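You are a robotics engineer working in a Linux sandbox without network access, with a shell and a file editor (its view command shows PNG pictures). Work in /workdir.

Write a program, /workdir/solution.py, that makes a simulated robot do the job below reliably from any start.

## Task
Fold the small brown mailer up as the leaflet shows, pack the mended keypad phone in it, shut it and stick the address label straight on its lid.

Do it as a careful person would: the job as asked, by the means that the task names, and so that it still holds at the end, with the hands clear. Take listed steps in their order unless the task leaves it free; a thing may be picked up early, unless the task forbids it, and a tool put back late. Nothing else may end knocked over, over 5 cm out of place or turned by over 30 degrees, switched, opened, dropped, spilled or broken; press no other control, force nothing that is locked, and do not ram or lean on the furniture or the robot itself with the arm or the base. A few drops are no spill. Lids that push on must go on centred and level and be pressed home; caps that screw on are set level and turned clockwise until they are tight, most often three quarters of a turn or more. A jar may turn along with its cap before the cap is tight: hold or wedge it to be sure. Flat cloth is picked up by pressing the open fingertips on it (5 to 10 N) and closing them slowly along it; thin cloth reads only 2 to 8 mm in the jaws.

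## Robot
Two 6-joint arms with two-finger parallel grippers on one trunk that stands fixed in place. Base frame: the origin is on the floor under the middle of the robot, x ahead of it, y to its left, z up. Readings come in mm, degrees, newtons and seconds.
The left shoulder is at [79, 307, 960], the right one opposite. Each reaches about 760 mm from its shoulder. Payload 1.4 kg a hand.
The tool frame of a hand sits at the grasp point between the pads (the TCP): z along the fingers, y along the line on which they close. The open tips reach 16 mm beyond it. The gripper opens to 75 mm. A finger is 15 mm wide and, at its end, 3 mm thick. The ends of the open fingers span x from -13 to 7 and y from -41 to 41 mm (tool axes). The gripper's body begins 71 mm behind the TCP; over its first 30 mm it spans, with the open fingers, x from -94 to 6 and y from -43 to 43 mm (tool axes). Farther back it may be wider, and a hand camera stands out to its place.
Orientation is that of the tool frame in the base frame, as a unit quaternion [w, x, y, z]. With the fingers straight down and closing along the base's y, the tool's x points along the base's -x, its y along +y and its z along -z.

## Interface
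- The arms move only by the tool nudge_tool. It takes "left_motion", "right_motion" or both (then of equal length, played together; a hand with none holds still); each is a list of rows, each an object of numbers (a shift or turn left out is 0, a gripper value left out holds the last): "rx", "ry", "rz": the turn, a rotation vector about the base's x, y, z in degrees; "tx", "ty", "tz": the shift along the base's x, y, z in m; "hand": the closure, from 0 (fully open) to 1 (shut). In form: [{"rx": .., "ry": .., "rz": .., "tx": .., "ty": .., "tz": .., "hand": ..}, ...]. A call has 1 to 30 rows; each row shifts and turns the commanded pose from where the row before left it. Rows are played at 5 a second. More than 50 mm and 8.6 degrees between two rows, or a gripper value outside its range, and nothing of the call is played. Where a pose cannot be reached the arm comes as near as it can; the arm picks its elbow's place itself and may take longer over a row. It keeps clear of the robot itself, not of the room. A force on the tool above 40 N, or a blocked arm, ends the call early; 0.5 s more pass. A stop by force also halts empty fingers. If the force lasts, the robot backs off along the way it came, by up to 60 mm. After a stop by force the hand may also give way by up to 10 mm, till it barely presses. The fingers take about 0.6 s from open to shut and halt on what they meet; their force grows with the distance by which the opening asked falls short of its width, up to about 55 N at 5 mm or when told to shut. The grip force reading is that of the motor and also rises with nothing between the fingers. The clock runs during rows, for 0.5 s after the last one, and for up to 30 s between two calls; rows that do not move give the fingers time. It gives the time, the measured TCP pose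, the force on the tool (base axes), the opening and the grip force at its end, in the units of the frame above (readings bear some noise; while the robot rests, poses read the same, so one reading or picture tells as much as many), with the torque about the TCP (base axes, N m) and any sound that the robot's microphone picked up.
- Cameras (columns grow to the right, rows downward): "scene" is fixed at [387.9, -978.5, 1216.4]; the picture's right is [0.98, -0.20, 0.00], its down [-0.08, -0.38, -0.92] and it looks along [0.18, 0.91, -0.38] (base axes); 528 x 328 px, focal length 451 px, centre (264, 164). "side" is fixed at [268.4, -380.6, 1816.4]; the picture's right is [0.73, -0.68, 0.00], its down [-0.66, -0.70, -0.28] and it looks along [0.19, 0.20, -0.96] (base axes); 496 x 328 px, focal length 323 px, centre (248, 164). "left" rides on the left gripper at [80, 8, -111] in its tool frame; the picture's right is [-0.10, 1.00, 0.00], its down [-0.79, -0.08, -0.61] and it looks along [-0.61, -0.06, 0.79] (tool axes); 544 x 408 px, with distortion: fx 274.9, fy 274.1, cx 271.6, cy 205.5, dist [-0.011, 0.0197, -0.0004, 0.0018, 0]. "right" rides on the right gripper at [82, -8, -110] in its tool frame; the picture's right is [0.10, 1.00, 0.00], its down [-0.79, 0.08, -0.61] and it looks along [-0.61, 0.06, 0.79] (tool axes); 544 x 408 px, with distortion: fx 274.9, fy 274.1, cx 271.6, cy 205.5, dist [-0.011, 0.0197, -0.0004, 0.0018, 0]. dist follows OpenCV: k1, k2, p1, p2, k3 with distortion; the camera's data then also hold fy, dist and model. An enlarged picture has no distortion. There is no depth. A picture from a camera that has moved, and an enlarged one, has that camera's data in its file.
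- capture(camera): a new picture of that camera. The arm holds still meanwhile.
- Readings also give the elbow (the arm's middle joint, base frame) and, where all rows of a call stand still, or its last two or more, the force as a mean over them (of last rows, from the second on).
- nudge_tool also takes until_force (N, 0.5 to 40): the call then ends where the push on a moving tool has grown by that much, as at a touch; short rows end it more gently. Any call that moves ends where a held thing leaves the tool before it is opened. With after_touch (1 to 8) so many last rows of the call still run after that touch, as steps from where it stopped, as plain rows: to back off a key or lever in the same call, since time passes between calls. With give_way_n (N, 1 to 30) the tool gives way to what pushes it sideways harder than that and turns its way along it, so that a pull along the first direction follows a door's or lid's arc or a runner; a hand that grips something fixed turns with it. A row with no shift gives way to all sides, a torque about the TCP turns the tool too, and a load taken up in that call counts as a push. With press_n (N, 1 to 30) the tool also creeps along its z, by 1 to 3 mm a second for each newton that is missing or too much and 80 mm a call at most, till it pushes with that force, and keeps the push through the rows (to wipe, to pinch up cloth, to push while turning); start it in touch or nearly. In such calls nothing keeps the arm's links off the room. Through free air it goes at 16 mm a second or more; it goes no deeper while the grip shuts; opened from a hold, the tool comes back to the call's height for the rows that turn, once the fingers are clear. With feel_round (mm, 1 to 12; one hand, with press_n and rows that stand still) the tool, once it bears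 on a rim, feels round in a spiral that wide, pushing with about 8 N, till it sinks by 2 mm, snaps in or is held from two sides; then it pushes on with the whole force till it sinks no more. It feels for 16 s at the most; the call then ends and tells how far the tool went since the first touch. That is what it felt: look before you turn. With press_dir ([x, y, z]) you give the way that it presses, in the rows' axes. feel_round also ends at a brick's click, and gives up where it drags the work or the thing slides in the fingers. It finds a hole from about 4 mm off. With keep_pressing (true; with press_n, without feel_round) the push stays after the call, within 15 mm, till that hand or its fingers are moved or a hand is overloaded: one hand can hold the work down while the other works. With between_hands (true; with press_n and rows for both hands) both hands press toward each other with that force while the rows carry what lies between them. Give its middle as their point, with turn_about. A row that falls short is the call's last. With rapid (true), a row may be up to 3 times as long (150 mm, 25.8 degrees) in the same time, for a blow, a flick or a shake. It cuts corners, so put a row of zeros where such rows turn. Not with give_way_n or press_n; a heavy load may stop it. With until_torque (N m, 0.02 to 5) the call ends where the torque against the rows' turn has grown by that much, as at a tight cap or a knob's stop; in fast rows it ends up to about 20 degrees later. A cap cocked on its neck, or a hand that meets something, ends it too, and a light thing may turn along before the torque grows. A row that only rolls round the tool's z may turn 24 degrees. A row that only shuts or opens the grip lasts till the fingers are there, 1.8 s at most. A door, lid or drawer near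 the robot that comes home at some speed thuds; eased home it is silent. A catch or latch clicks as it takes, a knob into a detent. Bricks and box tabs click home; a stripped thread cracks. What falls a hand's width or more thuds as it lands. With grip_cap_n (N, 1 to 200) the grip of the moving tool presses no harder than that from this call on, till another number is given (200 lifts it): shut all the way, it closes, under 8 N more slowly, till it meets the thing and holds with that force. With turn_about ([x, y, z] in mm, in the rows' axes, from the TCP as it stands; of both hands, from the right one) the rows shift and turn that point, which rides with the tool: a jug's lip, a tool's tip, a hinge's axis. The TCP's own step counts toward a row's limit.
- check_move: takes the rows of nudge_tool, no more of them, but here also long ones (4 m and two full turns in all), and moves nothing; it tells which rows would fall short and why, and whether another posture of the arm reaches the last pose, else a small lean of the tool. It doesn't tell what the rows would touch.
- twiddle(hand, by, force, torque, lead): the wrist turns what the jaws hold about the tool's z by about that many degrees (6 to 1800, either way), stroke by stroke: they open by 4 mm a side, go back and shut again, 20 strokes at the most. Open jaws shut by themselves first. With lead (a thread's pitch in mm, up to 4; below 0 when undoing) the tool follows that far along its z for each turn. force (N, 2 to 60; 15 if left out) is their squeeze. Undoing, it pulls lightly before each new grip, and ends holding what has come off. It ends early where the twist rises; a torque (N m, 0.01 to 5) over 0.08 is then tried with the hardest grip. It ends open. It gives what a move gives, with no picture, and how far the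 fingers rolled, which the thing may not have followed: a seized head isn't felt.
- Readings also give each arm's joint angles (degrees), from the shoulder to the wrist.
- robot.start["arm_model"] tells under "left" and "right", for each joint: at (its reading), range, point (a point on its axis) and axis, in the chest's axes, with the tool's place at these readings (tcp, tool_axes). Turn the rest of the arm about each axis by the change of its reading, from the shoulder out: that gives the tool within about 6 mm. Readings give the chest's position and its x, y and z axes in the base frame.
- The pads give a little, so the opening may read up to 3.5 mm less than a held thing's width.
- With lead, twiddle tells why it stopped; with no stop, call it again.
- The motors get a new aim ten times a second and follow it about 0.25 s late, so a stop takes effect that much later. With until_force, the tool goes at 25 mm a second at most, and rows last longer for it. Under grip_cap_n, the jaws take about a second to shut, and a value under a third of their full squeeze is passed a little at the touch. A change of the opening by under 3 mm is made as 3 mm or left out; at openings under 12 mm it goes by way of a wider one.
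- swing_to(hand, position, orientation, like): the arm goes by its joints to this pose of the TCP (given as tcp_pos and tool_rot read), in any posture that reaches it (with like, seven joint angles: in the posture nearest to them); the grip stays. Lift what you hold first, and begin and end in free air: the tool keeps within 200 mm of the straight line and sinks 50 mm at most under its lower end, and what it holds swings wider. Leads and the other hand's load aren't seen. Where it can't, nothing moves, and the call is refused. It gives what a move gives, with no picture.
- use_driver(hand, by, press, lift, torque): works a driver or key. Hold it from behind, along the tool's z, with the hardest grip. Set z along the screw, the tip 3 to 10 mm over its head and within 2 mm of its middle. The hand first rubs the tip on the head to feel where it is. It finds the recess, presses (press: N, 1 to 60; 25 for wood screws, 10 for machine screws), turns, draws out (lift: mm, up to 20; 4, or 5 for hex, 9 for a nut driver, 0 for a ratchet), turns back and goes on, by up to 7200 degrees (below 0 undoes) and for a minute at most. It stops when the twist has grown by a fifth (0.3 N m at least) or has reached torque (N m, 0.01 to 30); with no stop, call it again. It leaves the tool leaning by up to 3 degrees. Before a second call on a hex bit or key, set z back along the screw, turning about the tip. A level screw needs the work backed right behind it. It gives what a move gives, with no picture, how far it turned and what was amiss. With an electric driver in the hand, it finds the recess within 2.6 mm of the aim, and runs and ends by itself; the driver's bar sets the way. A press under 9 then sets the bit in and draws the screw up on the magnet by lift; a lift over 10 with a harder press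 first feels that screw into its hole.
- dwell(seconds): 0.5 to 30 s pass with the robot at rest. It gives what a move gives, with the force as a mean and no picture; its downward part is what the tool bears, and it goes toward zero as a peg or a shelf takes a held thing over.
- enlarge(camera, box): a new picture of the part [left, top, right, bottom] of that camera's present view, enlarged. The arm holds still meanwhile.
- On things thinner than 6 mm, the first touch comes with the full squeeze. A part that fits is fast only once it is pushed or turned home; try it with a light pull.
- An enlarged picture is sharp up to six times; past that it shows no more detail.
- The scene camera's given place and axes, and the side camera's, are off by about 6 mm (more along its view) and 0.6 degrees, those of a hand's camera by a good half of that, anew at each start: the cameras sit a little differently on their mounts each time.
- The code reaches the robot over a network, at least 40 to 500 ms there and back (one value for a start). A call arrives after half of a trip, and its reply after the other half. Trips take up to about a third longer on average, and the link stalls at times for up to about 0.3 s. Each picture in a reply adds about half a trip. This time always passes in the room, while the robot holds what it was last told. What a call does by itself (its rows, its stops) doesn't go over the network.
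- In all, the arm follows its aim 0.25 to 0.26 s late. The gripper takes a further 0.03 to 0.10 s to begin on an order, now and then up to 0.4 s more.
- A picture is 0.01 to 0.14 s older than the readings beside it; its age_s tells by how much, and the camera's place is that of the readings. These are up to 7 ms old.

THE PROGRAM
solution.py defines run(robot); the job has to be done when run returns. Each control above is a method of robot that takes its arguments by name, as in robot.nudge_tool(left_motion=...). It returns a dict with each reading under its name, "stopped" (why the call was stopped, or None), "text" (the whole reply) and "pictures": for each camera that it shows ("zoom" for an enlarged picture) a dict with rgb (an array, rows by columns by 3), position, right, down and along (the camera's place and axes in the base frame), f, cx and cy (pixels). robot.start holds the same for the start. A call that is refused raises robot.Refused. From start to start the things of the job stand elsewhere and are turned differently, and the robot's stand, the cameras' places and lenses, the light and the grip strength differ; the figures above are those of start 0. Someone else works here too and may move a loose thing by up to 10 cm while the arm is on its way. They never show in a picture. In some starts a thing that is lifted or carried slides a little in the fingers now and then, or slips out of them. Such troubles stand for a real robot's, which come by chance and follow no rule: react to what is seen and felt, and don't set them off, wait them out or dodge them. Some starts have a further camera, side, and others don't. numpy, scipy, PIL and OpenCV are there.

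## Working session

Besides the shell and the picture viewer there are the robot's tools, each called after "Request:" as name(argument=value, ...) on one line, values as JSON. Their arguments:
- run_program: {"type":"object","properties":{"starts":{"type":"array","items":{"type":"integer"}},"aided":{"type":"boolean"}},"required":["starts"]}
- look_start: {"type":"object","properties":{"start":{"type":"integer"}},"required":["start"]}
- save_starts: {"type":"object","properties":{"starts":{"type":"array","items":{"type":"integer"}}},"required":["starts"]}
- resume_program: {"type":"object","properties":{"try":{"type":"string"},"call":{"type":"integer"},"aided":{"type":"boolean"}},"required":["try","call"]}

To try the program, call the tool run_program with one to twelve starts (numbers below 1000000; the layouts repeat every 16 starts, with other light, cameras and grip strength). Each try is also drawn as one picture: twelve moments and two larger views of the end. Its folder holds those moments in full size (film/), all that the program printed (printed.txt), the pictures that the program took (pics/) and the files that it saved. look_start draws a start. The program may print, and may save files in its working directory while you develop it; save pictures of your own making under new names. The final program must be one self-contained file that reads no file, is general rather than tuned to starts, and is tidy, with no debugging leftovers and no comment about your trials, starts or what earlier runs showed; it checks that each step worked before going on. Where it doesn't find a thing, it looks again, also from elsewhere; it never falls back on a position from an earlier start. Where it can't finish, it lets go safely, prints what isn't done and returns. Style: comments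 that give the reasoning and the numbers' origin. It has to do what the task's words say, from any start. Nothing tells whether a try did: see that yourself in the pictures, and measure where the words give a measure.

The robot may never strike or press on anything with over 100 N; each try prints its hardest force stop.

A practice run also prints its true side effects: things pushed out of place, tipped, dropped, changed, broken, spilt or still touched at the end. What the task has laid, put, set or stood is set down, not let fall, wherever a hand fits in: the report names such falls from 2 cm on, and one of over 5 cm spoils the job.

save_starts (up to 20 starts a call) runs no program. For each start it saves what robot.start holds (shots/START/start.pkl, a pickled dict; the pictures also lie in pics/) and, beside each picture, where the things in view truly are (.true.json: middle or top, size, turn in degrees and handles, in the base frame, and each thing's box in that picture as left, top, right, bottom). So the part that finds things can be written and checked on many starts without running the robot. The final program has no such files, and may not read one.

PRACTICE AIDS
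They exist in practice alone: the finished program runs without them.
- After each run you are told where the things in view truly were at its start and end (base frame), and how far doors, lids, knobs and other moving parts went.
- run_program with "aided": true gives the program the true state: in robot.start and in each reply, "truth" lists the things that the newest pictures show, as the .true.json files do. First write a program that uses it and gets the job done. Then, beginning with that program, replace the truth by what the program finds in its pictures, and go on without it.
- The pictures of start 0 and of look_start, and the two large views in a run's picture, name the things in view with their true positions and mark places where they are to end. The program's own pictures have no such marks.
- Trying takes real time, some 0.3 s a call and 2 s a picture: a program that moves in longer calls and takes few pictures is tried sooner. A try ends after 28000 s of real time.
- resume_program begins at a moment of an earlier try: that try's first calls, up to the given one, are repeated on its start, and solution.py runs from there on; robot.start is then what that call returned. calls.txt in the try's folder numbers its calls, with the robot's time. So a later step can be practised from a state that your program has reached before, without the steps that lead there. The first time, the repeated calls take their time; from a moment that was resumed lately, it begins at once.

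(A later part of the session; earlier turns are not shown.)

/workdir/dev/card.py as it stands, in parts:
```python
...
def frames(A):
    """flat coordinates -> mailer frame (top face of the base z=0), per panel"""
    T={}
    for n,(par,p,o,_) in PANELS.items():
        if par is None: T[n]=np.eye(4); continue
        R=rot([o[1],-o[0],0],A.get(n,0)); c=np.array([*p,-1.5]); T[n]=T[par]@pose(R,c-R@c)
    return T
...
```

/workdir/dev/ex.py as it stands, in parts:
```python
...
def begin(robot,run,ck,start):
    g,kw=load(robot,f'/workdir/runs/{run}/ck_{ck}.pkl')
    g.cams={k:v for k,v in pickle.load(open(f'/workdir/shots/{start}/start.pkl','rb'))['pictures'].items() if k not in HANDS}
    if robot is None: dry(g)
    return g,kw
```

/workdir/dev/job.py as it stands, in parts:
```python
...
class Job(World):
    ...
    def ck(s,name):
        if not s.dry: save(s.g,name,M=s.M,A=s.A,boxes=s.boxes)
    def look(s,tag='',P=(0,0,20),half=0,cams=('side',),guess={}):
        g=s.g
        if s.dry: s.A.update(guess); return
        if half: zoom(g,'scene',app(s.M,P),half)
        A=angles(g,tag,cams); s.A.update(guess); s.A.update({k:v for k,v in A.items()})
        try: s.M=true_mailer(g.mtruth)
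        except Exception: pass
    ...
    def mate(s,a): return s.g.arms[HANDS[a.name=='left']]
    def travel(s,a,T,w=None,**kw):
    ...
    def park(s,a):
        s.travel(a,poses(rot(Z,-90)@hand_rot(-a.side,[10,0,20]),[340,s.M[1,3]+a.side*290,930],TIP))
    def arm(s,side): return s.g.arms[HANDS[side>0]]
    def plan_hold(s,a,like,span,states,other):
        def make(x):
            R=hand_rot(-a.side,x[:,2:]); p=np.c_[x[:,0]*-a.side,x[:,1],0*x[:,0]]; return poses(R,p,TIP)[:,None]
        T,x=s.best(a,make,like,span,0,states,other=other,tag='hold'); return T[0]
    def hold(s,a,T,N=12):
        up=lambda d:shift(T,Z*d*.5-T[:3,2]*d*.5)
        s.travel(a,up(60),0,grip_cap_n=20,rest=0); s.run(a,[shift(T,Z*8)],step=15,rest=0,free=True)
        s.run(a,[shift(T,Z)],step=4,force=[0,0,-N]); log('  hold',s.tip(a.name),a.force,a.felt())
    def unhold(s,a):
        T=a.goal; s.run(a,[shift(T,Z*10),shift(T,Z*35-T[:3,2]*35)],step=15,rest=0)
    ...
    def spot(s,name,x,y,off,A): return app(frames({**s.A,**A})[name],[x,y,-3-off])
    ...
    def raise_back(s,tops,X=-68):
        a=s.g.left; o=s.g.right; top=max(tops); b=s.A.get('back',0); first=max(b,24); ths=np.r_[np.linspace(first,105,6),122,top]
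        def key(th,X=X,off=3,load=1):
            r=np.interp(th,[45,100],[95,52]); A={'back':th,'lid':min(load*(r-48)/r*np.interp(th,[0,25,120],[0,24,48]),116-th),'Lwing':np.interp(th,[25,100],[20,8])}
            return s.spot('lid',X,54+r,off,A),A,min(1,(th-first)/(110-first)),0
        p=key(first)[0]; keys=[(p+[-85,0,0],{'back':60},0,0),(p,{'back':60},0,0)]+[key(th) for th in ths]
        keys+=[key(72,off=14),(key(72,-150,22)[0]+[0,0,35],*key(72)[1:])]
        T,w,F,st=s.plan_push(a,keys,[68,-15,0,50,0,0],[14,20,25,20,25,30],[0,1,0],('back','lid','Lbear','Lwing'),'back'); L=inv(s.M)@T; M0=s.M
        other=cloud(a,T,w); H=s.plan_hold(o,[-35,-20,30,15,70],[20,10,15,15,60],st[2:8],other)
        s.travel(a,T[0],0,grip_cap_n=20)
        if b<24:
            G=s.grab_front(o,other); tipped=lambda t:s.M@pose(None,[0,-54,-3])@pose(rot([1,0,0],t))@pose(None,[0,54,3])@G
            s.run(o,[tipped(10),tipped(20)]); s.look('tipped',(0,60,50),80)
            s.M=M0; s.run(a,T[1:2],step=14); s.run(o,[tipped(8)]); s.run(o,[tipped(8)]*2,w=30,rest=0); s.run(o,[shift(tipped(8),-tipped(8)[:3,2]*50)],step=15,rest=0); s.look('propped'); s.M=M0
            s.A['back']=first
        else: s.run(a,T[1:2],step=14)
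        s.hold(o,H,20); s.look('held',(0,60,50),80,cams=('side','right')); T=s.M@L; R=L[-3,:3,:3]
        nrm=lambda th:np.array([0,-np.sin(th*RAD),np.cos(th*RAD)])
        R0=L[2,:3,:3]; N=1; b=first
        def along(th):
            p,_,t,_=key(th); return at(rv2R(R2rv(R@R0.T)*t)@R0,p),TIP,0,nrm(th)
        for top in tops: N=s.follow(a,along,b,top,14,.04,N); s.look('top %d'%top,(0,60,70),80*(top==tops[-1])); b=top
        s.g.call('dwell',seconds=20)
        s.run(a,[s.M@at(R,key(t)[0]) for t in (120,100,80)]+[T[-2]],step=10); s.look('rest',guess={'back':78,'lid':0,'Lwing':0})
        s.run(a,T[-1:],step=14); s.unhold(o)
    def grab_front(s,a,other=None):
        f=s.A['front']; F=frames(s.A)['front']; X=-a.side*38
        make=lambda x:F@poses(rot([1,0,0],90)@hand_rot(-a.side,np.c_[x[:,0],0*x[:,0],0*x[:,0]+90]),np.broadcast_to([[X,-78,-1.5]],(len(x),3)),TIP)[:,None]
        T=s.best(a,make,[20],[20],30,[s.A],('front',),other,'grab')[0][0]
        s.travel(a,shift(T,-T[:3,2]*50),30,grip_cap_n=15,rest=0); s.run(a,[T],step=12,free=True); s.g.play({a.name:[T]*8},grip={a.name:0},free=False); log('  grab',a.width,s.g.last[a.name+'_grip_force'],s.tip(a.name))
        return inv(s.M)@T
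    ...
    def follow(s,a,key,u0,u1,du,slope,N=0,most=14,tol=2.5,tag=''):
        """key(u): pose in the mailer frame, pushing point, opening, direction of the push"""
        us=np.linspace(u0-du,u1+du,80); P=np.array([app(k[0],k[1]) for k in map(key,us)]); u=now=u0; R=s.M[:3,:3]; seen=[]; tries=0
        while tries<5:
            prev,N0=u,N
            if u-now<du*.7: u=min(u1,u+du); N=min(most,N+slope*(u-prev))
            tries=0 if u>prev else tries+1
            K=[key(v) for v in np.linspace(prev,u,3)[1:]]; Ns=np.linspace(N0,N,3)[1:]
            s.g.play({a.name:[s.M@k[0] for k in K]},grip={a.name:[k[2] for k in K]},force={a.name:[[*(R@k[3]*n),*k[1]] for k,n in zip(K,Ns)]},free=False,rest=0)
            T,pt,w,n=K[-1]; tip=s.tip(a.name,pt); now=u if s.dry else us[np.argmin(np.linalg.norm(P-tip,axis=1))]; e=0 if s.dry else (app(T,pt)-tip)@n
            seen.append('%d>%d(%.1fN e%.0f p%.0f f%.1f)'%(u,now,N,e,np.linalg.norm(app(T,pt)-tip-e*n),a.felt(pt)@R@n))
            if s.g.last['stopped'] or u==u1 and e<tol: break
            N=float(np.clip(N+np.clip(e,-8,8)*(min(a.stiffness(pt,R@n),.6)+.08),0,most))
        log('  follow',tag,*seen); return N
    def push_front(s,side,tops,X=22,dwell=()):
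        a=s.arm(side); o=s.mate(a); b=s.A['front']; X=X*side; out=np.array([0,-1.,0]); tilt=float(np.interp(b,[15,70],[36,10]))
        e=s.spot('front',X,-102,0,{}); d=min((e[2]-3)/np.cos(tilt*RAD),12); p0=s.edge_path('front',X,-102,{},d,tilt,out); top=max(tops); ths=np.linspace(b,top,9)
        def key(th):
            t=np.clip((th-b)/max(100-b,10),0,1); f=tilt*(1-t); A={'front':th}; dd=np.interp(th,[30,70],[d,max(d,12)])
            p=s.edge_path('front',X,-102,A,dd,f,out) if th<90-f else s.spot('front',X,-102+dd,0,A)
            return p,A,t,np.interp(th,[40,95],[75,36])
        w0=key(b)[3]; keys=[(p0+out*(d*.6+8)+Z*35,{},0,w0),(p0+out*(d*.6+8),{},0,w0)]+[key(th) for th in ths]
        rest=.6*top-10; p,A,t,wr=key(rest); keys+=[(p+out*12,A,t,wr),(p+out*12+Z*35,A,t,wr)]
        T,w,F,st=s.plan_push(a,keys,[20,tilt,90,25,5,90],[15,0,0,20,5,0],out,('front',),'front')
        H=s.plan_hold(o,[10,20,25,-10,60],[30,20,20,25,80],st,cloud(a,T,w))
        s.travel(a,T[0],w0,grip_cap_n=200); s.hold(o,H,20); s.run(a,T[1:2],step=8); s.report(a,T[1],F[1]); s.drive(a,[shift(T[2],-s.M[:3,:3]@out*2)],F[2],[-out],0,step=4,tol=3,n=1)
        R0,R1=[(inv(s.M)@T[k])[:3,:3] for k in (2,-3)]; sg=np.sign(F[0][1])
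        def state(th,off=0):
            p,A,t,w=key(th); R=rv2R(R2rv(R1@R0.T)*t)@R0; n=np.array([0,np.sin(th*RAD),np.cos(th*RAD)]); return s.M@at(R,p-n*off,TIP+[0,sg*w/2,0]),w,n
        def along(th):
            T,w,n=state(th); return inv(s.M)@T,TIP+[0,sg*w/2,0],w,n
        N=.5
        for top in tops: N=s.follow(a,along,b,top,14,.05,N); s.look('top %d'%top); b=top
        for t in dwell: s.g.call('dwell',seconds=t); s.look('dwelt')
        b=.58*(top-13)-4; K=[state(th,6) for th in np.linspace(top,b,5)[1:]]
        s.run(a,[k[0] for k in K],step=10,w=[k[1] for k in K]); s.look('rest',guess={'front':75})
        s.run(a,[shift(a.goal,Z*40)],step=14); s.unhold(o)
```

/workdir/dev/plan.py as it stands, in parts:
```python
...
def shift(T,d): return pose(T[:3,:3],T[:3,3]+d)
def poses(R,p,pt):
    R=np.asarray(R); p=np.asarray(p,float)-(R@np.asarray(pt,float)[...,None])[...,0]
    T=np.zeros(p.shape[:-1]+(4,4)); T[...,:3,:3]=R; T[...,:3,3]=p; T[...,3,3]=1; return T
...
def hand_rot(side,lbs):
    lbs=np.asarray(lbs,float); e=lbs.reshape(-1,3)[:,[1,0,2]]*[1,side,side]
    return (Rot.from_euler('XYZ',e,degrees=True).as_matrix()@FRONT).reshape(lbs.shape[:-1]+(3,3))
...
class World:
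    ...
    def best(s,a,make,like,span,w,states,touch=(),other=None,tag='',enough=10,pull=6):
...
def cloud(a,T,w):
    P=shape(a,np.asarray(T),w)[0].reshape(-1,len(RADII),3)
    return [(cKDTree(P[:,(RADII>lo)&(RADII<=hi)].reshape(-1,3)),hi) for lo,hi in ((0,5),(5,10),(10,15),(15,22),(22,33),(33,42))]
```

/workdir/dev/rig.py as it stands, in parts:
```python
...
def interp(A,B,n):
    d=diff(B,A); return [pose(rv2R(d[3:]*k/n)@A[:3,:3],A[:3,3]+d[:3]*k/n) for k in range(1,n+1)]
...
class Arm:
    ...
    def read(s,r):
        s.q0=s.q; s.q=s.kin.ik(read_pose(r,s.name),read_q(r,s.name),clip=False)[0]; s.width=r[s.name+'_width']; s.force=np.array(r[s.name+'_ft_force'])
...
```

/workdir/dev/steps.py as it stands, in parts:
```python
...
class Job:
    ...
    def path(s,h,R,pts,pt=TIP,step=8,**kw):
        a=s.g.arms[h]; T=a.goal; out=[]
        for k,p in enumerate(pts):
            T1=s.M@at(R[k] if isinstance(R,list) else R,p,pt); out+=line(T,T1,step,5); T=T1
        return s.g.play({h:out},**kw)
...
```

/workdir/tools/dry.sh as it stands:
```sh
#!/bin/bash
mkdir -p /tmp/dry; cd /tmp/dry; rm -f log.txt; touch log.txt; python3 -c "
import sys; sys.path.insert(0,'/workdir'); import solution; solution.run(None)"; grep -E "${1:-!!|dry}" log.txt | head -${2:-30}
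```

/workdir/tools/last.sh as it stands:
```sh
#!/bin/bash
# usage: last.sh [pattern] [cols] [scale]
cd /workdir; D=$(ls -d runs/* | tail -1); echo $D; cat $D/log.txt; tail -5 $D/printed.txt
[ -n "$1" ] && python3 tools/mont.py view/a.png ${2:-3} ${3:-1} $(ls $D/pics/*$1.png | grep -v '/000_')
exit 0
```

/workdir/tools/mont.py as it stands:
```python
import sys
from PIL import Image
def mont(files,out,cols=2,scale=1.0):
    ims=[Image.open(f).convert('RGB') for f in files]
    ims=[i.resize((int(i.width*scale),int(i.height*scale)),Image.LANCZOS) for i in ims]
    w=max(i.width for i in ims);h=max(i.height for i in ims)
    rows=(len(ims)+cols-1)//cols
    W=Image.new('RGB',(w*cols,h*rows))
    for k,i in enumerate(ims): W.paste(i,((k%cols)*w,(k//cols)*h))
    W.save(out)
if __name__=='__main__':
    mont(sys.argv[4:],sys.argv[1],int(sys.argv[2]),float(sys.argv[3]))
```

Request:
resume_program(try="025_start10", call=150, aided=true)

```text
start 10: the program ran to its end; ended at 347 s after 64 calls; force stops 0; side effects: none; picture: runs/031_start10/film.png
truly, at the start (base frame, mm): small brown mailer middle [401.0, 29.0, 741.0], turned -82.0 degrees; mended keypad phone middle [525.0, 246.0, 748.0], turned -43.0 degrees; small brown mailer inside top [405.0, 29.0, 743.0], turned -82.0 degrees; address label middle [524.0, -251.0, 815.0], turned -97.0 degrees; small brown mailer left inner wall middle [376.0, 199.0, 741.0], turned to 0.0 degrees (shut 90.0, open 0.0); small brown mailer left wall top middle [380.0, 172.0, 741.0], turned to 0.0 degrees (shut 90.0, open 0.0); label feeder middle [562.0, -256.0, 777.0], turned -97.0 degrees; small brown mailer left front ear middle [309.0, 130.0, 741.0], turned to -0.0 degrees (shut 90.0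, open 0.0); small brown mailer left outer wall middle [384.0, 145.0, 741.0], turned to 0.0 degrees (shut 90.0, open 0.0); small brown mailer right inner wall middle [425.0, -141.0, 741.0], turned to 0.0 degrees (shut 90.0, open 0.0); small brown mailer right front ear middle [341.0, -94.0, 741.0], turned to -0.0 degrees (shut 90.0, open 0.0); small brown mailer right wall top middle [421.0, -115.0, 741.0], turned to 0.0 degrees (shut 90.0, open 0.0); small brown mailer left back ear middle [461.0, 151.0, 741.0], turned to 0.0 degrees (shut 90.0, open 0.0)
truly, at the end (base frame, mm): small brown mailer middle [412.0, 30.0, 742.0], turned -75.0 degrees; mended keypad phone middle [448.0, 310.0, 748.0], turned 0.0 degrees; small brown mailer inside top [416.0, 31.0, 743.0], turned -75.0 degrees; address label middle [524.0, -251.0, 815.0], turned -97.0 degrees; small brown mailer left inner wall middle [369.0, 195.0, 750.0], turned to 20.2 degrees (shut 90.0, open 0.0); small brown mailer right front ear middle [380.0, -95.0, 763.0], turned to 0.0 degrees (shut 90.0, open 0.0); small brown mailer left wall top middle [375.0, 170.0, 742.0], turned to 0.4 degrees (shut 90.0, open 0.0); small brown mailer right inner wall middle [455.0, -134.0, 751.0], turned to 23.9 degrees (shut 90.0, open 0.0); small brown mailer left front ear middle [323.0, 124.0, 763.0], turned to 0.1 degrees (shut 90.0, open 0.0); small brown mailer left outer wall middle [382.0, 144.0, 742.0], turned to 0.1 degrees (shut 90.0, open 0.0); small brown mailer right wall top middle [449.0, -110.0, 742.0], turned to 0.5 degrees (shut 90.0, open 0.0); label feeder middle [562.0, -256.0, 777.0], turned -97.0 degrees; small brown mailer left back ear middle [457.0, 159.0, 742.0], turned to 0.3 degrees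 (shut 90.0, open 0.0); small brown mailer right outer wall middle [442.0, -83.0, 742.0], turned to 0.1 degrees (shut 90.0, open 0.0); small brown mailer left lid wing middle [538.0, 166.0, 742.0], turned to 0.0 degrees (shut 90.0, open 0.0); small brown mailer front wall middle [351.0, 14.0, 763.0], turned to 67.8 degrees (shut 90.0, open 0.0)
truly, parts that move: small brown mailer left inner wall turns from 90 (shut) to 0 (open) degrees: 0 at the start, 0 to 20.3 on the way, 20.2 at the end; small brown mailer left wall top turns from 90 (shut) to 0 (open) degrees: 0 at the start, 0 to 0.5 on the way, 0.4 at the end; small brown mailer left front ear turns from 90 (shut) to 0 (open) degrees: -0 at the start, -0 to 0.1 on the way, 0.1 at the end; small brown mailer left outer wall turns from 90 (shut) to 0 (open) degrees: 0 at the start, 0 to 0.1 on the way, 0.1 at the end; small brown mailer right inner wall turns from 90 (shut) to 0 (open) degrees: 0 at the start, 0 to 23.9 on the way, 23.9 at the end; small brown mailer right front ear turns from 90 (shut) to 0 (open) degrees: -0 at the start, -0 to -0 on the way, 0 at the end; small brown mailer right wall top turns from 90 (shut) to 0 (open) degrees: 0 at the start, 0 to 0.6 on the way, 0.5 at the end; small brown mailer left back ear turns from 90 (shut) to 0 (open) degrees: 0 at the start, 0 to 0.3 on the way, 0.3 at the end
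```

```bash
cd /workdir; tools/last.sh zoom 2 0.8
```

```text
runs/031_start10
  plan front right [20 33 90 25  5 90] {'front': 17, 'Rfear': 18, 'table': 22}
  plan hold left [ 14  24  32 -17  50] {'other': 12, 'table': 18, 'Lfear': 20}
  hold [-15.8  21.1   3.1] [-2.4  3.1 24.3] [ -0.1  -0.2 -20.7]
  at [  20.  -109.1    6.5] want [  22.  -107.8    5. ] [-0.3  1.8  4.1]
  drive short [2.3] err [-4.1 -2.3  0.6] [-4.9 -4.5  2.1] holder [427.7  48.5 746. ] [-1.9  3.  24.9]
  follow  36>33(1.2N e2 p4 f2.7) 50>51(2.3N e-1 p5 f1.9) 64>58(2.8N e4 p4 f2.6) 70>72(3.8N e-2 p4 f2.8)
   [top 70 #161] ([411.0, 28.0, 741.0], -76.0, 0) front=70 | seen 12
  follow  84>81(4.5N e2 p4 f2.1) 98>112(5.5N e-10 p4 f0.6) 112>112(4.6N e-1 p4 f2.2) 126>127(5.2N e-1 p5 f3.5) 130>128(5.2N e1 p5 f0.7)
   [top 130 #167] ([411.0, 28.0, 741.0], -75.0, 0) Lin=20 front=128 | seen 12
   [dwelt #169] ([412.0, 28.0, 741.0], -75.0, 0) Lin=20 front=131 | seen 12
   [rest #171] ([412.0, 28.0, 741.0], -75.0, 0) Lin=20 front=77 | seen 12
== checkpoint front call 173 t 269.1
  plan back left [ 68 -15   0  50   0   0] {'Lwing': 1, 'phone': 4, 'table': 12}
  plan hold right [-40 -17  20  25  89] {'tuck': 3, 'front': 3, 'Rfear': 13}
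  plan grab right [20] {'front': 16, 'Rfear': 18, 'table': 41}
  grab 2.8 16.4 [ 36.8 -62.3  20.3]
   [tipped #181] ([409.0, 28.0, 742.0], -75.0, 0) Lin=20 Rin=23 front=57 | seen 12
   [propped #186] ([412.0, 30.0, 742.0], -75.0, 0) Rin=23 front=67 | seen 12
  hold [-38.9 -22.5   0.4] [-3.7 -4.3 25. ] [  1.2   1.5 -20.7]
   [held #192] ([412.0, 30.0, 741.0], -75.0, 0) Lin=20 front=67 | seen 12
  follow  38>44(1.6N e-13 p7 f-0.7) 52>54(0.6N e-6 p5 f-1.2) 66>68(0.6N e-5 p2 f-0.9) 80>81(0.6N e-5 p2 f-0.6) 90>92(0.4N e-4 p1 f-0.3)
   [top 90 #198] ([412.0, 30.0, 741.0], -75.0, 0) Lin=20 front=67 | seen 12
  follow  104>113(1.0N e-9 p2 f0.0) 118>123(0.6N e-5 p2 f-0.0) 130>133(0.5N e-4 p3 f0.4)
   [top 130 #203] ([412.0, 30.0, 741.0], -75.0, 0) Lin=20 front=67 | seen 12
   [rest #206] ([412.0, 30.0, 741.0], -75.0, 0) Lin=20 front=67 | seen 12
== checkpoint back call 208 t 338.1
   [end #214] ([412.0, 30.0, 742.0], -75.0, 0) Lin=20 Rin=23 front=67 | seen 11
== checkpoint walls call 214 t 345.9
```

View /workdir/view/a.png

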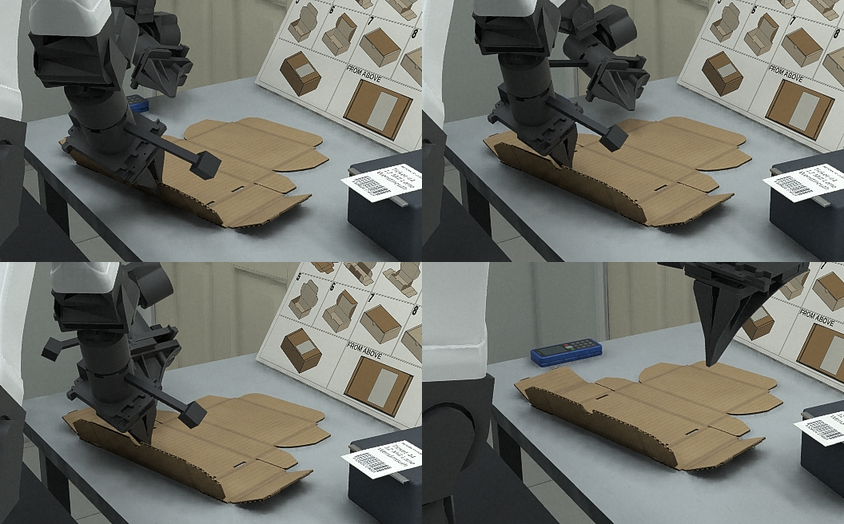

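```bash
cd /workdir; python3 - <<'E'
s=open('dev/job.py').read()
a=s.index("            G=s.grab_front(o,other)"); b=s.index("            s.A['back']=first")
s=s[:a]+'''            f=s.A['front']; S=s.plan_hold(o,[35,-54-38*np.cos(f*RAD),10,10,40],[0,0,20,20,60],[{}],other); high=shift(S,Z*(38*np.sin(f*RAD)+22))
            s.travel(o,high,0,grip_cap_n=20); s.run(o,[shift(S,Z*(38*np.sin(max(f-30,0)*RAD)+1)-s.M[:3,1]*4)],step=6,force=[0,0,-2]); s.look('seesaw',(0,60,50),80); s.M=M0
            s.run(a,T[1:2],step=14); s.run(o,[high],step=5); s.look('propped'); s.M=M0
'''+s[b:]
s=s.replace("first=max(b,24); ths","first=max(b,26); ths").replace("r=np.interp(th,[45,100],[95,52])","r=np.interp(th,[45,100],[75,52])")
s=s.replace("s.look('rest',guess={'front':75})","s.look('rest',guess={'front':b+4+8*len(dwell)})")
open('dev/job.py','w').write(s)
E
cat > solution.py <<'E'
import sys; sys.path.insert(0,'/workdir/dev')
from job import *
def run(robot):
    g,kw=begin(robot,'025_start10','d',10); j=Job(g,**kw)
    j.push_front(1,[85]); j.ck('front'); j.park(g.right)
    j.raise_back([130]); j.ck('back'); j.park(g.right)
    j.push_front(1,[130],X=14,dwell=[20])
    j.park(g.left); j.park(g.right); j.look('end',(0,0,40),80,cams=('side','left','right')); j.ck('walls')
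E
tools/dry.sh 'plan|!!|room|aim|grab'
```

```text
  plan front right [20 33 90 25  5 90] {'front': 16, 'Rfear': 18, 'table': 22}
  plan hold left [ 10  20  25 -10  60] {'other': 11, 'table': 21, 'Lfear': 38}
  plan back left [64 -7 -3 44 -4  4] {'Lwing': 1, 'phone': 5, 'lid': 12}
  plan hold right [-33 -20  29  26 102] {'tuck': 11, 'front': 14, 'table': 17}
  plan hold right [ 35 -82  10  10  40] {'table': 25, 'trunk': 71, 'other': 77}
  plan front right [20 23 90 25  5 90] {'front': 17, 'Rfear': 18, 'tuck': 29}
  plan hold left [ 40  26  45   0 140] {'other': -1, 'front': 8, 'Lwing': 10}
```

```bash
cd /workdir; python3 - <<'E'
s=open('dev/job.py').read()
s=s.replace("[20,tilt,90,25,5,90],[15,0,0,20,5,0]","[20+15*(b>30),tilt,90,40,5,90],[10,0,0,10,5,0]")
open('dev/job.py','w').write(s)
E
tools/dry.sh 'plan|!!|room|aim|grab'
```

```text
  plan front right [20 33 90 40  5 90] {'Rfear': 16, 'front': 16, 'table': 22}
  plan hold left [ 10  20  25 -10  60] {'other': 19, 'table': 21, 'Lfear': 38}
  plan back left [64 -7 -3 44 -4  4] {'Lwing': 1, 'phone': 5, 'lid': 12}
  plan hold right [-33 -20  29  26 102] {'tuck': 11, 'front': 14, 'table': 17}
  plan hold right [ 35 -82  10  10  40] {'table': 25, 'trunk': 71, 'other': 77}
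  plan front right [35 23 90 40  5 90] {'front': 17, 'Rfear': 18, 'tuck': 23}
  plan hold left [ 34  23  43   0 134] {'front': 9, 'other': 12, 'Lwing': 12}
```

Request:
resume_program(try="025_start10", call=150, aided=true)

```text
start 10: the program ran to its end; ended at 381 s after 81 calls; force stops 0; side effects: none; picture: runs/032_start10/film.png
truly, at the start (base frame, mm): small brown mailer middle [401.0, 29.0, 741.0], turned -82.0 degrees; mended keypad phone middle [525.0, 246.0, 748.0], turned -43.0 degrees; small brown mailer inside top [405.0, 29.0, 743.0], turned -82.0 degrees; address label middle [524.0, -251.0, 815.0], turned -97.0 degrees; small brown mailer left inner wall middle [376.0, 199.0, 741.0], turned to 0.0 degrees (shut 90.0, open 0.0); small brown mailer left wall top middle [380.0, 172.0, 741.0], turned to 0.0 degrees (shut 90.0, open 0.0); label feeder middle [562.0, -256.0, 777.0], turned -97.0 degrees; small brown mailer left front ear middle [309.0, 130.0, 741.0], turned to -0.0 degrees (shut 90.0, open 0.0); small brown mailer left outer wall middle [384.0, 145.0, 741.0], turned to 0.0 degrees (shut 90.0, open 0.0); small brown mailer right inner wall middle [425.0, -141.0, 741.0], turned to 0.0 degrees (shut 90.0, open 0.0); small brown mailer right front ear middle [341.0, -94.0, 741.0], turned to -0.0 degrees (shut 90.0, open 0.0); small brown mailer right wall top middle [421.0, -115.0, 741.0], turned to 0.0 degrees (shut 90.0, open 0.0); small brown mailer left back ear middle [461.0, 151.0, 741.0], turned to 0.0 degrees (shut 90.0, open 0.0)
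truly, at the end (base frame, mm): small brown mailer middle [430.0, 7.0, 741.0], turned -76.0 degrees; mended keypad phone middle [448.0, 310.0, 748.0], turned 0.0 degrees; small brown mailer inside top [434.0, 8.0, 743.0], turned -76.0 degrees; address label middle [524.0, -251.0, 815.0], turned -97.0 degrees; small brown mailer left inner wall middle [388.0, 172.0, 750.0], turned to 20.2 degrees (shut 90.0, open 0.0); small brown mailer left lid wing middle [482.0, 122.0, 840.0], turned to 1.4 degrees (shut 90.0, open 0.0); small brown mailer right front ear middle [400.0, -117.0, 764.0], turned to 0.0 degrees (shut 90.0, open 0.0); small brown mailer left wall top middle [395.0, 147.0, 742.0], turned to 0.5 degrees (shut 90.0, open 0.0); small brown mailer left front ear middle [345.0, 102.0, 764.0], turned to 0.1 degrees (shut 90.0, open 0.0); small brown mailer right inner wall middle [471.0, -158.0, 752.0], turned to 23.8 degrees (shut 90.0, open 0.0); small brown mailer left back ear middle [461.0, 131.0, 763.0], turned to -1.2 degrees (shut 90.0, open 0.0); small brown mailer left outer wall middle [401.0, 121.0, 742.0], turned to 0.1 degrees (shut 90.0, open 0.0); small brown mailer right wall top middle [465.0, -134.0, 742.0], turned to 0.5 degrees (shut 90.0, open 0.0); label feeder middle [562.0, -256.0, 777.0], turned -97.0 degrees; small brown mailer right outer wall middle [458.0, -107.0, 742.0], turned to 0.2 degrees (shut 90.0, open 0.0); small brown mailer right lid wing middle [531.0, -70.0, 840.0], turned to 0.0 degrees (shut 90.0, open 0.0)
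truly, parts that move: small brown mailer left inner wall turns from 90 (shut) to 0 (open) degrees: 0 at the start, 0 to 20.3 on the way, 20.2 at the end; small brown mailer left wall top turns from 90 (shut) to 0 (open) degrees: 0 at the start, 0 to 0.5 on the way, 0.5 at the end; small brown mailer left front ear turns from 90 (shut) to 0 (open) degrees: -0 at the start, -0 to 0.1 on the way, 0.1 at the end; small brown mailer left outer wall turns from 90 (shut) to 0 (open) degrees: 0 at the start, 0 to 5.2 on the way, 0.1 at the end; small brown mailer right inner wall turns from 90 (shut) to 0 (open) degrees: 0 at the start, 0 to 23.9 on the way, 23.8 at the end; small brown mailer right front ear turns from 90 (shut) to 0 (open) degrees: -0 at the start, -0 to -0 on the way, 0 at the end; small brown mailer right wall top turns from 90 (shut) to 0 (open) degrees: 0 at the start, 0 to 0.6 on the way, 0.5 at the end; small brown mailer left back ear turns from 90 (shut) to 0 (open) degrees: 0 at the start, -1.2 to 5.4 on the way, -1.2 at the end
```

```bash
cd /workdir; tools/last.sh zoom 3 0.8 | grep -v plan
```

```text
runs/032_start10
  hold [-12.5  18.4   1.8] [-0.6  1.6 24.5] [ -0.   -0.  -19.4]
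  at [  20.  -108.8    5.8] want [  22.  -107.8    5. ] [-0.4  1.3  2.9]
  drive short [2.] err [-4.2 -2.   0. ] [-4.1 -2.5  1.8] holder [425.4  44.9 744.4] [-0.4  2.  25. ]
  follow  36>33(1.2N e2 p5 f3.0) 50>46(2.2N e3 p5 f3.4) 64>66(3.4N e-2 p5 f2.7) 78>78(3.7N e0 p5 f1.9) 85>80(4.1N e3 p5 f1.8) 85>80(4.7N e3 p5 f3.8) 85>82(5.2N e2 p5 f4.5)
   [top 85 #164] ([411.0, 28.0, 741.0], -76.0, 0) Lin=20 front=80 | seen 12
   [rest #166] ([411.0, 28.0, 741.0], -76.0, 0) Lin=20 front=41 | seen 12
== checkpoint front call 168 t 245.5
   [seesaw #174] ([412.0, 31.0, 760.0], -74.0, 20) Lin=20 Rin=23 front=26 | seen 12
   [propped #177] ([423.0, 23.0, 759.0], -80.0, 13) Lin=20 front=32 | seen 12
  hold [-29.9 -23.2  -1.7] [-1.  -1.5 24.2] [ -0.   -0.4 -19.3]
   [held #183] ([422.0, 19.0, 747.0], -81.0, 6) Lbear=3 Lin=20 Lout=1 Lwing=5 Rout=1 back=9 front=32 | seen 12
  follow  40>23(1.6N e18 p23 f1.6) 40>28(3.8N e12 p20 f3.3) 40>32(6.0N e9 p17 f4.6) 54>53(8.7N e-2 p14 f3.7) 68>60(8.7N e5 p21 f6.0) 82>117(10.7N e-37 p5 f3.7) 96>123(9.2N e-37 p17 f3.1) 110>125(7.8N e-20 p24 f5.1) 124>125(6.4N e-2 p19 f5.8) 130>127(6.1N e3 p12 f6.8) 130>127(6.8N e3 p11 f6.2) 130>127(7.4N e2 p11 f6.8)
   [top 130 #197] ([424.0, 14.0, 741.0], -85.0, 0) Lin=20 Lwing=1 back=134 front=32 lid=-7 | seen 12
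   [rest #200] ([424.0, 14.0, 741.0], -85.0, 0) Lbear=-1 Lin=20 Lwing=1 back=80 front=32 | seen 12
== checkpoint back call 202 t 312.8
  hold [-41.8  24.2  -1.3] [-6.6  4.6 27.8] [  1.4  -1.2 -19.5]
  at [  14.3 -105.5   11.6] want [  14.  -105.1   12.1] [-0.1 -0.2  3. ]
  drive short [3.8 0.5] err [-2.5 -0.5  0.6] [-5.2 -2.1  2.2] holder [444.7  57.6 741.8] [-7.2  4.5 28.1]
  follow  46>48(1.2N e-2 p4 f2.0) 60>62(1.6N e-2 p3 f1.4) 74>72(1.9N e2 p1 f0.9) 88>80(2.9N e6 p1 f1.1) 102>107(4.7N e-3 p4 f1.8) 116>112(4.8N e2 p4 f2.0) 130>123(6.1N e4 p2 f4.5) 130>129(7.3N e0 p1 f7.3)
   [top 130 #219] ([432.0, 6.0, 741.0], -76.0, 0) Lbear=-1 Lin=20 Lwing=1 Rbear=-1 back=75 front=121 | seen 12
   [dwelt #221] ([432.0, 6.0, 741.0], -76.0, 0) Lbear=-1 Lin=20 Lwing=1 Rbear=-1 back=75 front=129 | seen 12
   [rest #223] ([432.0, 6.0, 741.0], -76.0, 0) Lbear=-1 Lin=20 Lwing=1 back=75 front=76 | seen 12
   [end #231] ([430.0, 7.0, 741.0], -76.0, 0) Lbear=-1 Lin=20 Lwing=1 Rin=23 | seen 11
== checkpoint walls call 231 t 380.5
```

View /workdir/view/a.png

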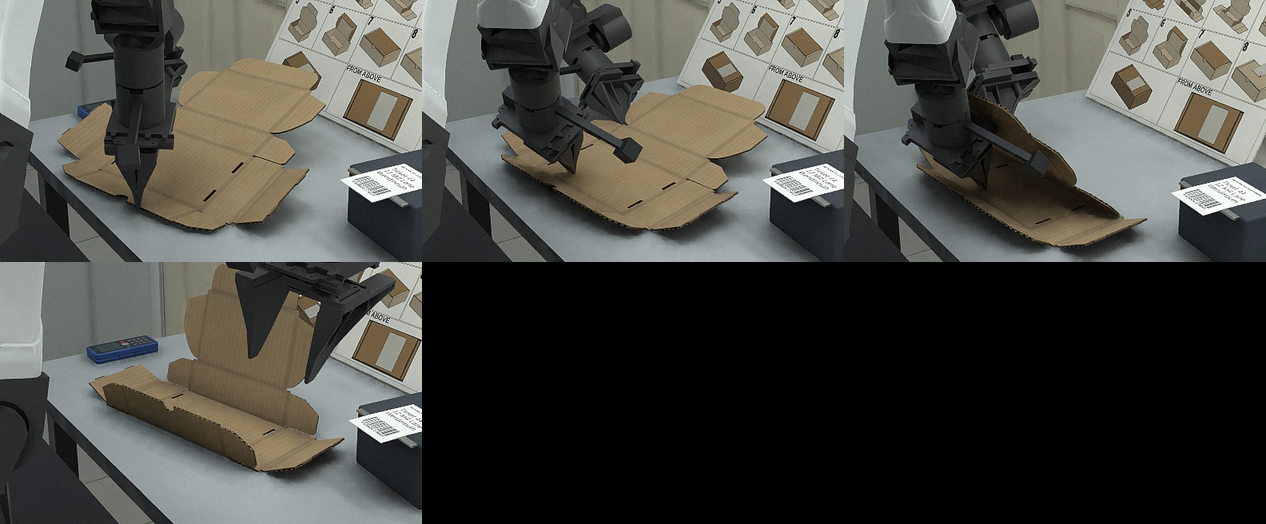

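```bash
cd /workdir; python3 - <<'E'
s=open('dev/job.py').read()
s=s.replace("K=[key(v) for v in np.linspace(prev,u,3)[1:]]; Ns=np.linspace(N0,N,3)[1:]","m=max(3,int((u-prev)/9)+2); K=[key(v) for v in np.linspace(prev,u,m)[1:]]; Ns=np.linspace(N0,N,m)[1:]")
s=s.replace("first=max(b,26); ths","first=max(b,19); ths").replace("r=np.interp(th,[45,100],[75,52])","r=np.interp(th,[50,105],[92,54])").replace("if b<24:","if b<19:")
s=s.replace("[-35,-20,30,15,70],[20,10,15,15,60],st[2:8]","[-35,-10,30,15,70],[20,6,15,15,60],st[2:7]")
s+='''    def plan_sweep(s,a,key,us,entry,leave,like,span,touch,tag):
        """key(u): tip point, angles, share of the way, opening, direction"""
        keys=entry+[key(u) for u in us]+leave; P=np.array([k[0] for k in keys],float); t=np.array([k[2] for k in keys],float)[:,None]; w=np.array([k[3] for k in keys],float); states=[{**s.A,**k[1]} for k in keys]
        make=lambda x:poses(hand_rot(-a.side,x[:,None,:3]*(1-t)+x[:,None,3:]*t),np.broadcast_to(P,(len(x),)+P.shape),TIP)
        T,x=s.best(a,make,like,span,w,states,touch,tag=tag); L=inv(s.M)@T
        def along(u):
            p,_,t,w,n=key(u); return at(hand_rot(-a.side,x[:3]*(1-t)+x[3:]*t),p),TIP,w,n
        return along,L[:len(entry)],L[len(L)-len(leave):],cloud(a,T,w),states
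    def ears(s,side,top=152):
        a=s.arm(side); o=s.mate(a); S='R' if side>0 else 'L'; plans=[]
        for name,sy,like,span in ((S+'bear',1,[55,0,40,45,20,40],[20,25,70,25,25,70]),(S+'fear',-1,[20,5,20,25,0,20],[20,20,60,20,20,60])):
            b=s.A.get(name,0)
            if b>65: continue
            def key(u,off=5,name=name,sy=sy,b=b):
                A={name:u}; return s.spot(name,side*126,sy*77,off,A),A,np.clip((u-b)/(top-b),0,1),0,frames({**s.A,**A})[name][:3,2]
            k0=key(b,16); k1=key(84,14); away=np.array([side*40,0,30]) if sy>0 else Z*45
            plans.append((name,b,s.plan_sweep(a,key,np.linspace(b,top,8),[(k0[0]+away,*k0[1:]),k0],[k1,(k1[0]+[side*15,0,42],*k1[1:])],like,span,(name,),name)))
        H=s.plan_hold(o,[15,0,25,5,40],[25,20,20,20,80],[s.A],sum((p[2][3] for p in plans),[])); s.hold(o,H,20)
        for name,b,(along,entry,leave,_,_) in plans:
            s.travel(a,s.M@entry[0],0,grip_cap_n=20,rest=0); s.run(a,s.M@entry[1:],step=12,free=True)
            s.follow(a,along,b-8,top,42,.008,.4,most=5,tol=4); s.look(name,(side*90,0,20),50)
            s.run(a,[s.M@along(u)[0] for u in (130,105)]+list(s.M@leave),step=12); s.look('rest',guess={name:80})
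        s.park(a); s.unhold(o)
'''
open('dev/job.py','w').write(s)
E
cat > solution.py <<'E'
import sys; sys.path.insert(0,'/workdir/dev')
from job import *
def run(robot):
    g,kw=begin(robot,'032_start10','walls',10); j=Job(g,**kw); log('room',list(j.boxes),j.A)
    j.ears(1); j.ck('Rears'); j.park(g.left); j.ears(-1)
    j.park(g.right); j.look('end',(0,0,40),80,cams=('side','left','right')); j.ck('ears')
E
tools/dry.sh 'plan|!!|room|aim|grab'
```

```text
room ['trunk', 'feeder', 'phone'] {'Rin': 23, 'Lin': 20, 'Rtop': 0, 'Ltop': 0, 'Rfear': 0, 'Lfear': 0, 'Rout': 0, 'Lout': 0, 'Rbear': -1, 'Lbear': -1, 'front': 76, 'Lwing': 1, 'back': 75, 'lid': 0, 'Rwing': 0, 'tuck': 0}
  plan Rbear right [35 11 23 33 34 28] {'feeder': 1, 'Rwing': 2, 'reach': 4}
  plan Rfear right [20  5 21 23  3 21] {'Rwing': 10, 'tuck': 15, 'front': 16}
  plan hold left [24 -2 27  8 75] {'other': 10, 'table': 22, 'Lfear': 29}
  plan Lbear left [57 11 18 39 27 57] {'Lin': 11, 'Lwing': 13, 'Lbear': 19}
  plan Lfear left [21  9 35 25  2 21] {'Lwing': 10, 'trunk': 15, 'front': 17}
  plan hold right [19 -6 29 13 44] {'tuck': 11, 'other': 13, 'lid': 15}
```

Request:
resume_program(try="032_start10", call=231, aided=true)

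```text
start 10: the program ran to its end; ended at 466 s after 56 calls; force stops 0; side effects: none; picture: runs/033_start10/film.png
truly, at the start (base frame, mm): small brown mailer middle [401.0, 29.0, 741.0], turned -82.0 degrees; mended keypad phone middle [525.0, 246.0, 748.0], turned -43.0 degrees; small brown mailer inside top [405.0, 29.0, 743.0], turned -82.0 degrees; address label middle [524.0, -251.0, 815.0], turned -97.0 degrees; small brown mailer left inner wall middle [376.0, 199.0, 741.0], turned to 0.0 degrees (shut 90.0, open 0.0); small brown mailer left wall top middle [380.0, 172.0, 741.0], turned to 0.0 degrees (shut 90.0, open 0.0); label feeder middle [562.0, -256.0, 777.0], turned -97.0 degrees; small brown mailer left front ear middle [309.0, 130.0, 741.0], turned to -0.0 degrees (shut 90.0, open 0.0); small brown mailer left outer wall middle [384.0, 145.0, 741.0], turned to 0.0 degrees (shut 90.0, open 0.0); small brown mailer right inner wall middle [425.0, -141.0, 741.0], turned to 0.0 degrees (shut 90.0, open 0.0); small brown mailer right front ear middle [341.0, -94.0, 741.0], turned to -0.0 degrees (shut 90.0, open 0.0); small brown mailer right wall top middle [421.0, -115.0, 741.0], turned to 0.0 degrees (shut 90.0, open 0.0); small brown mailer left back ear middle [461.0, 151.0, 741.0], turned to 0.0 degrees (shut 90.0, open 0.0)
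truly, at the end (base frame, mm): small brown mailer middle [432.0, 9.0, 741.0], turned -74.0 degrees; mended keypad phone middle [448.0, 310.0, 748.0], turned 0.0 degrees; small brown mailer inside top [436.0, 10.0, 743.0], turned -74.0 degrees; address label middle [524.0, -251.0, 815.0], turned -97.0 degrees; small brown mailer left inner wall middle [386.0, 172.0, 750.0], turned to 20.2 degrees (shut 90.0, open 0.0); small brown mailer left lid wing middle [500.0, 131.0, 833.0], turned to 1.4 degrees (shut 90.0, open 0.0); small brown mailer left wall top middle [393.0, 148.0, 742.0], turned to 0.5 degrees (shut 90.0, open 0.0); small brown mailer right front ear middle [418.0, -93.0, 771.0], turned to 80.8 degrees (shut 90.0, open 0.0); small brown mailer right inner wall middle [478.0, -155.0, 751.0], turned to 23.8 degrees (shut 90.0, open 0.0); small brown mailer left front ear middle [367.0, 87.0, 771.0], turned to 81.4 degrees (shut 90.0, open 0.0); small brown mailer left outer wall middle [400.0, 122.0, 742.0], turned to 0.1 degrees (shut 90.0, open 0.0); small brown mailer left back ear middle [448.0, 110.0, 772.0], turned to 80.7 degrees (shut 90.0, open 0.0); label feeder middle [562.0, -256.0, 777.0], turned -97.0 degrees; small brown mailer right wall top middle [471.0, -131.0, 742.0], turned to 0.5 degrees (shut 90.0, open 0.0); small brown mailer right outer wall middle [464.0, -105.0, 742.0], turned to 0.0 degrees (shut 90.0, open 0.0); small brown mailer right back ear middle [500.0, -72.0, 772.0], turned to 75.2 degrees (shut 90.0, open 0.0)
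truly, parts that move: small brown mailer left inner wall turns from 90 (shut) to 0 (open) degrees: 0 at the start, 0 to 20.3 on the way, 20.2 at the end; small brown mailer left wall top turns from 90 (shut) to 0 (open) degrees: 0 at the start, 0 to 0.5 on the way, 0.5 at the end; small brown mailer left front ear turns from 90 (shut) to 0 (open) degrees: -0 at the start, -6.8 to 157.3 on the way, 81.4 at the end; small brown mailer left outer wall turns from 90 (shut) to 0 (open) degrees: 0 at the start, 0 to 5.2 on the way, 0.1 at the end; small brown mailer right inner wall turns from 90 (shut) to 0 (open) degrees: 0 at the start, 0 to 23.9 on the way, 23.8 at the end; small brown mailer right front ear turns from 90 (shut) to 0 (open) degrees: -0 at the start, -0.5 to 156 on the way, 80.8 at the end; small brown mailer right wall top turns from 90 (shut) to 0 (open) degrees: 0 at the start, 0 to 0.6 on the way, 0.5 at the end; small brown mailer left back ear turns from 90 (shut) to 0 (open) degrees: 0 at the start, -1.2 to 156.6 on the way, 80.7 at the end
```

```bash
cd /workdir; tools/last.sh zoom 3 0.8 | grep -v plan
```

```text
runs/033_start10
room ['trunk', 'feeder', 'phone'] {'Rin': 23, 'Lin': 20, 'Rtop': 0, 'Ltop': 0, 'Rfear': 0, 'Lfear': 0, 'Rout': 0, 'Lout': 0, 'Rbear': -1, 'Lbear': -1, 'front': 76, 'Lwing': 1, 'back': 75, 'lid': 0, 'Rwing': 0, 'tuck': 0}
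  hold [-25.8  -1.7   1.4] [-2.9  2.5 25.2] [  1.4  -1.3 -20. ]
  follow  33>32(0.7N e-0 p6 f0.1) 75>51(1.0N e21 p11 f5.6) 117>113(3.2N e2 p4 f5.1) 152>172(4.2N e-13 p19 f2.7)
   [Rbear #242] ([432.0, 9.0, 741.0], -74.0, 0) Lbear=-1 Rbear=144 Rwing=50 back=59 front=76 | seen 12
   [rest #244] ([432.0, 9.0, 741.0], -74.0, 0) Lbear=-1 Rbear=75 Rin=23 Rwing=50 back=61 front=76 | seen 12
  follow  34>27(0.7N e3 p2 f0.3) 76>82(1.7N e-4 p1 f0.8) 118>119(1.0N e-1 p2 f0.8) 152>153(1.1N e-2 p3 f0.2)
   [Rfear #252] ([432.0, 9.0, 741.0], -74.0, 0) Lbear=-1 Rbear=75 Rfear=155 Rin=23 back=61 front=69 | seen 12
   [rest #254] ([432.0, 9.0, 741.0], -74.0, 0) Lbear=-1 Rbear=75 Rfear=80 Rin=23 Rwing=50 back=61 front=69 | seen 12
== checkpoint Rears call 256 t 420.6
  hold [18.9 -3.   1.2] [-2.8  0.3 24.1] [  0.4   0.3 -20.2]
  follow  33>32(0.7N e-1 p4 f0.4) 75>73(0.9N e2 p3 f2.7) 117>122(1.8N e-3 p3 f3.6) 152>153(1.1N e-2 p3 f3.4)
   [Lbear #268] ([432.0, 9.0, 741.0], -74.0, 0) Lbear=156 Lin=20 Lwing=1 Rbear=75 Rfear=80 back=64 front=69 | seen 12
   [rest #270] ([432.0, 9.0, 741.0], -74.0, 0) Lbear=80 Lin=20 Lwing=1 Rbear=75 Rfear=80 back=64 front=69 | seen 12
  follow  34>27(0.7N e3 p3 f0.0) 76>82(1.7N e-5 p0 f0.3) 118>116(1.0N e0 p3 f0.7) 152>156(1.4N e-2 p2 f1.2)
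   [Lfear #278] ([432.0, 9.0, 741.0], -74.0, 0) Lbear=80 Lfear=157 Lin=20 Rbear=75 Rfear=80 back=64 front=67 | seen 12
   [rest #280] ([432.0, 9.0, 741.0], -74.0, 0) Lbear=80 Lfear=81 Lin=20 Rbear=75 Rfear=80 back=64 front=67 | seen 12
   [end #287] ([432.0, 9.0, 741.0], -74.0, 0) Lbear=80 Lfear=81 Lin=20 Lwing=1 Rbear=75 Rfear=80 Rin=23 | seen 11
== checkpoint ears call 287 t 464.9
```

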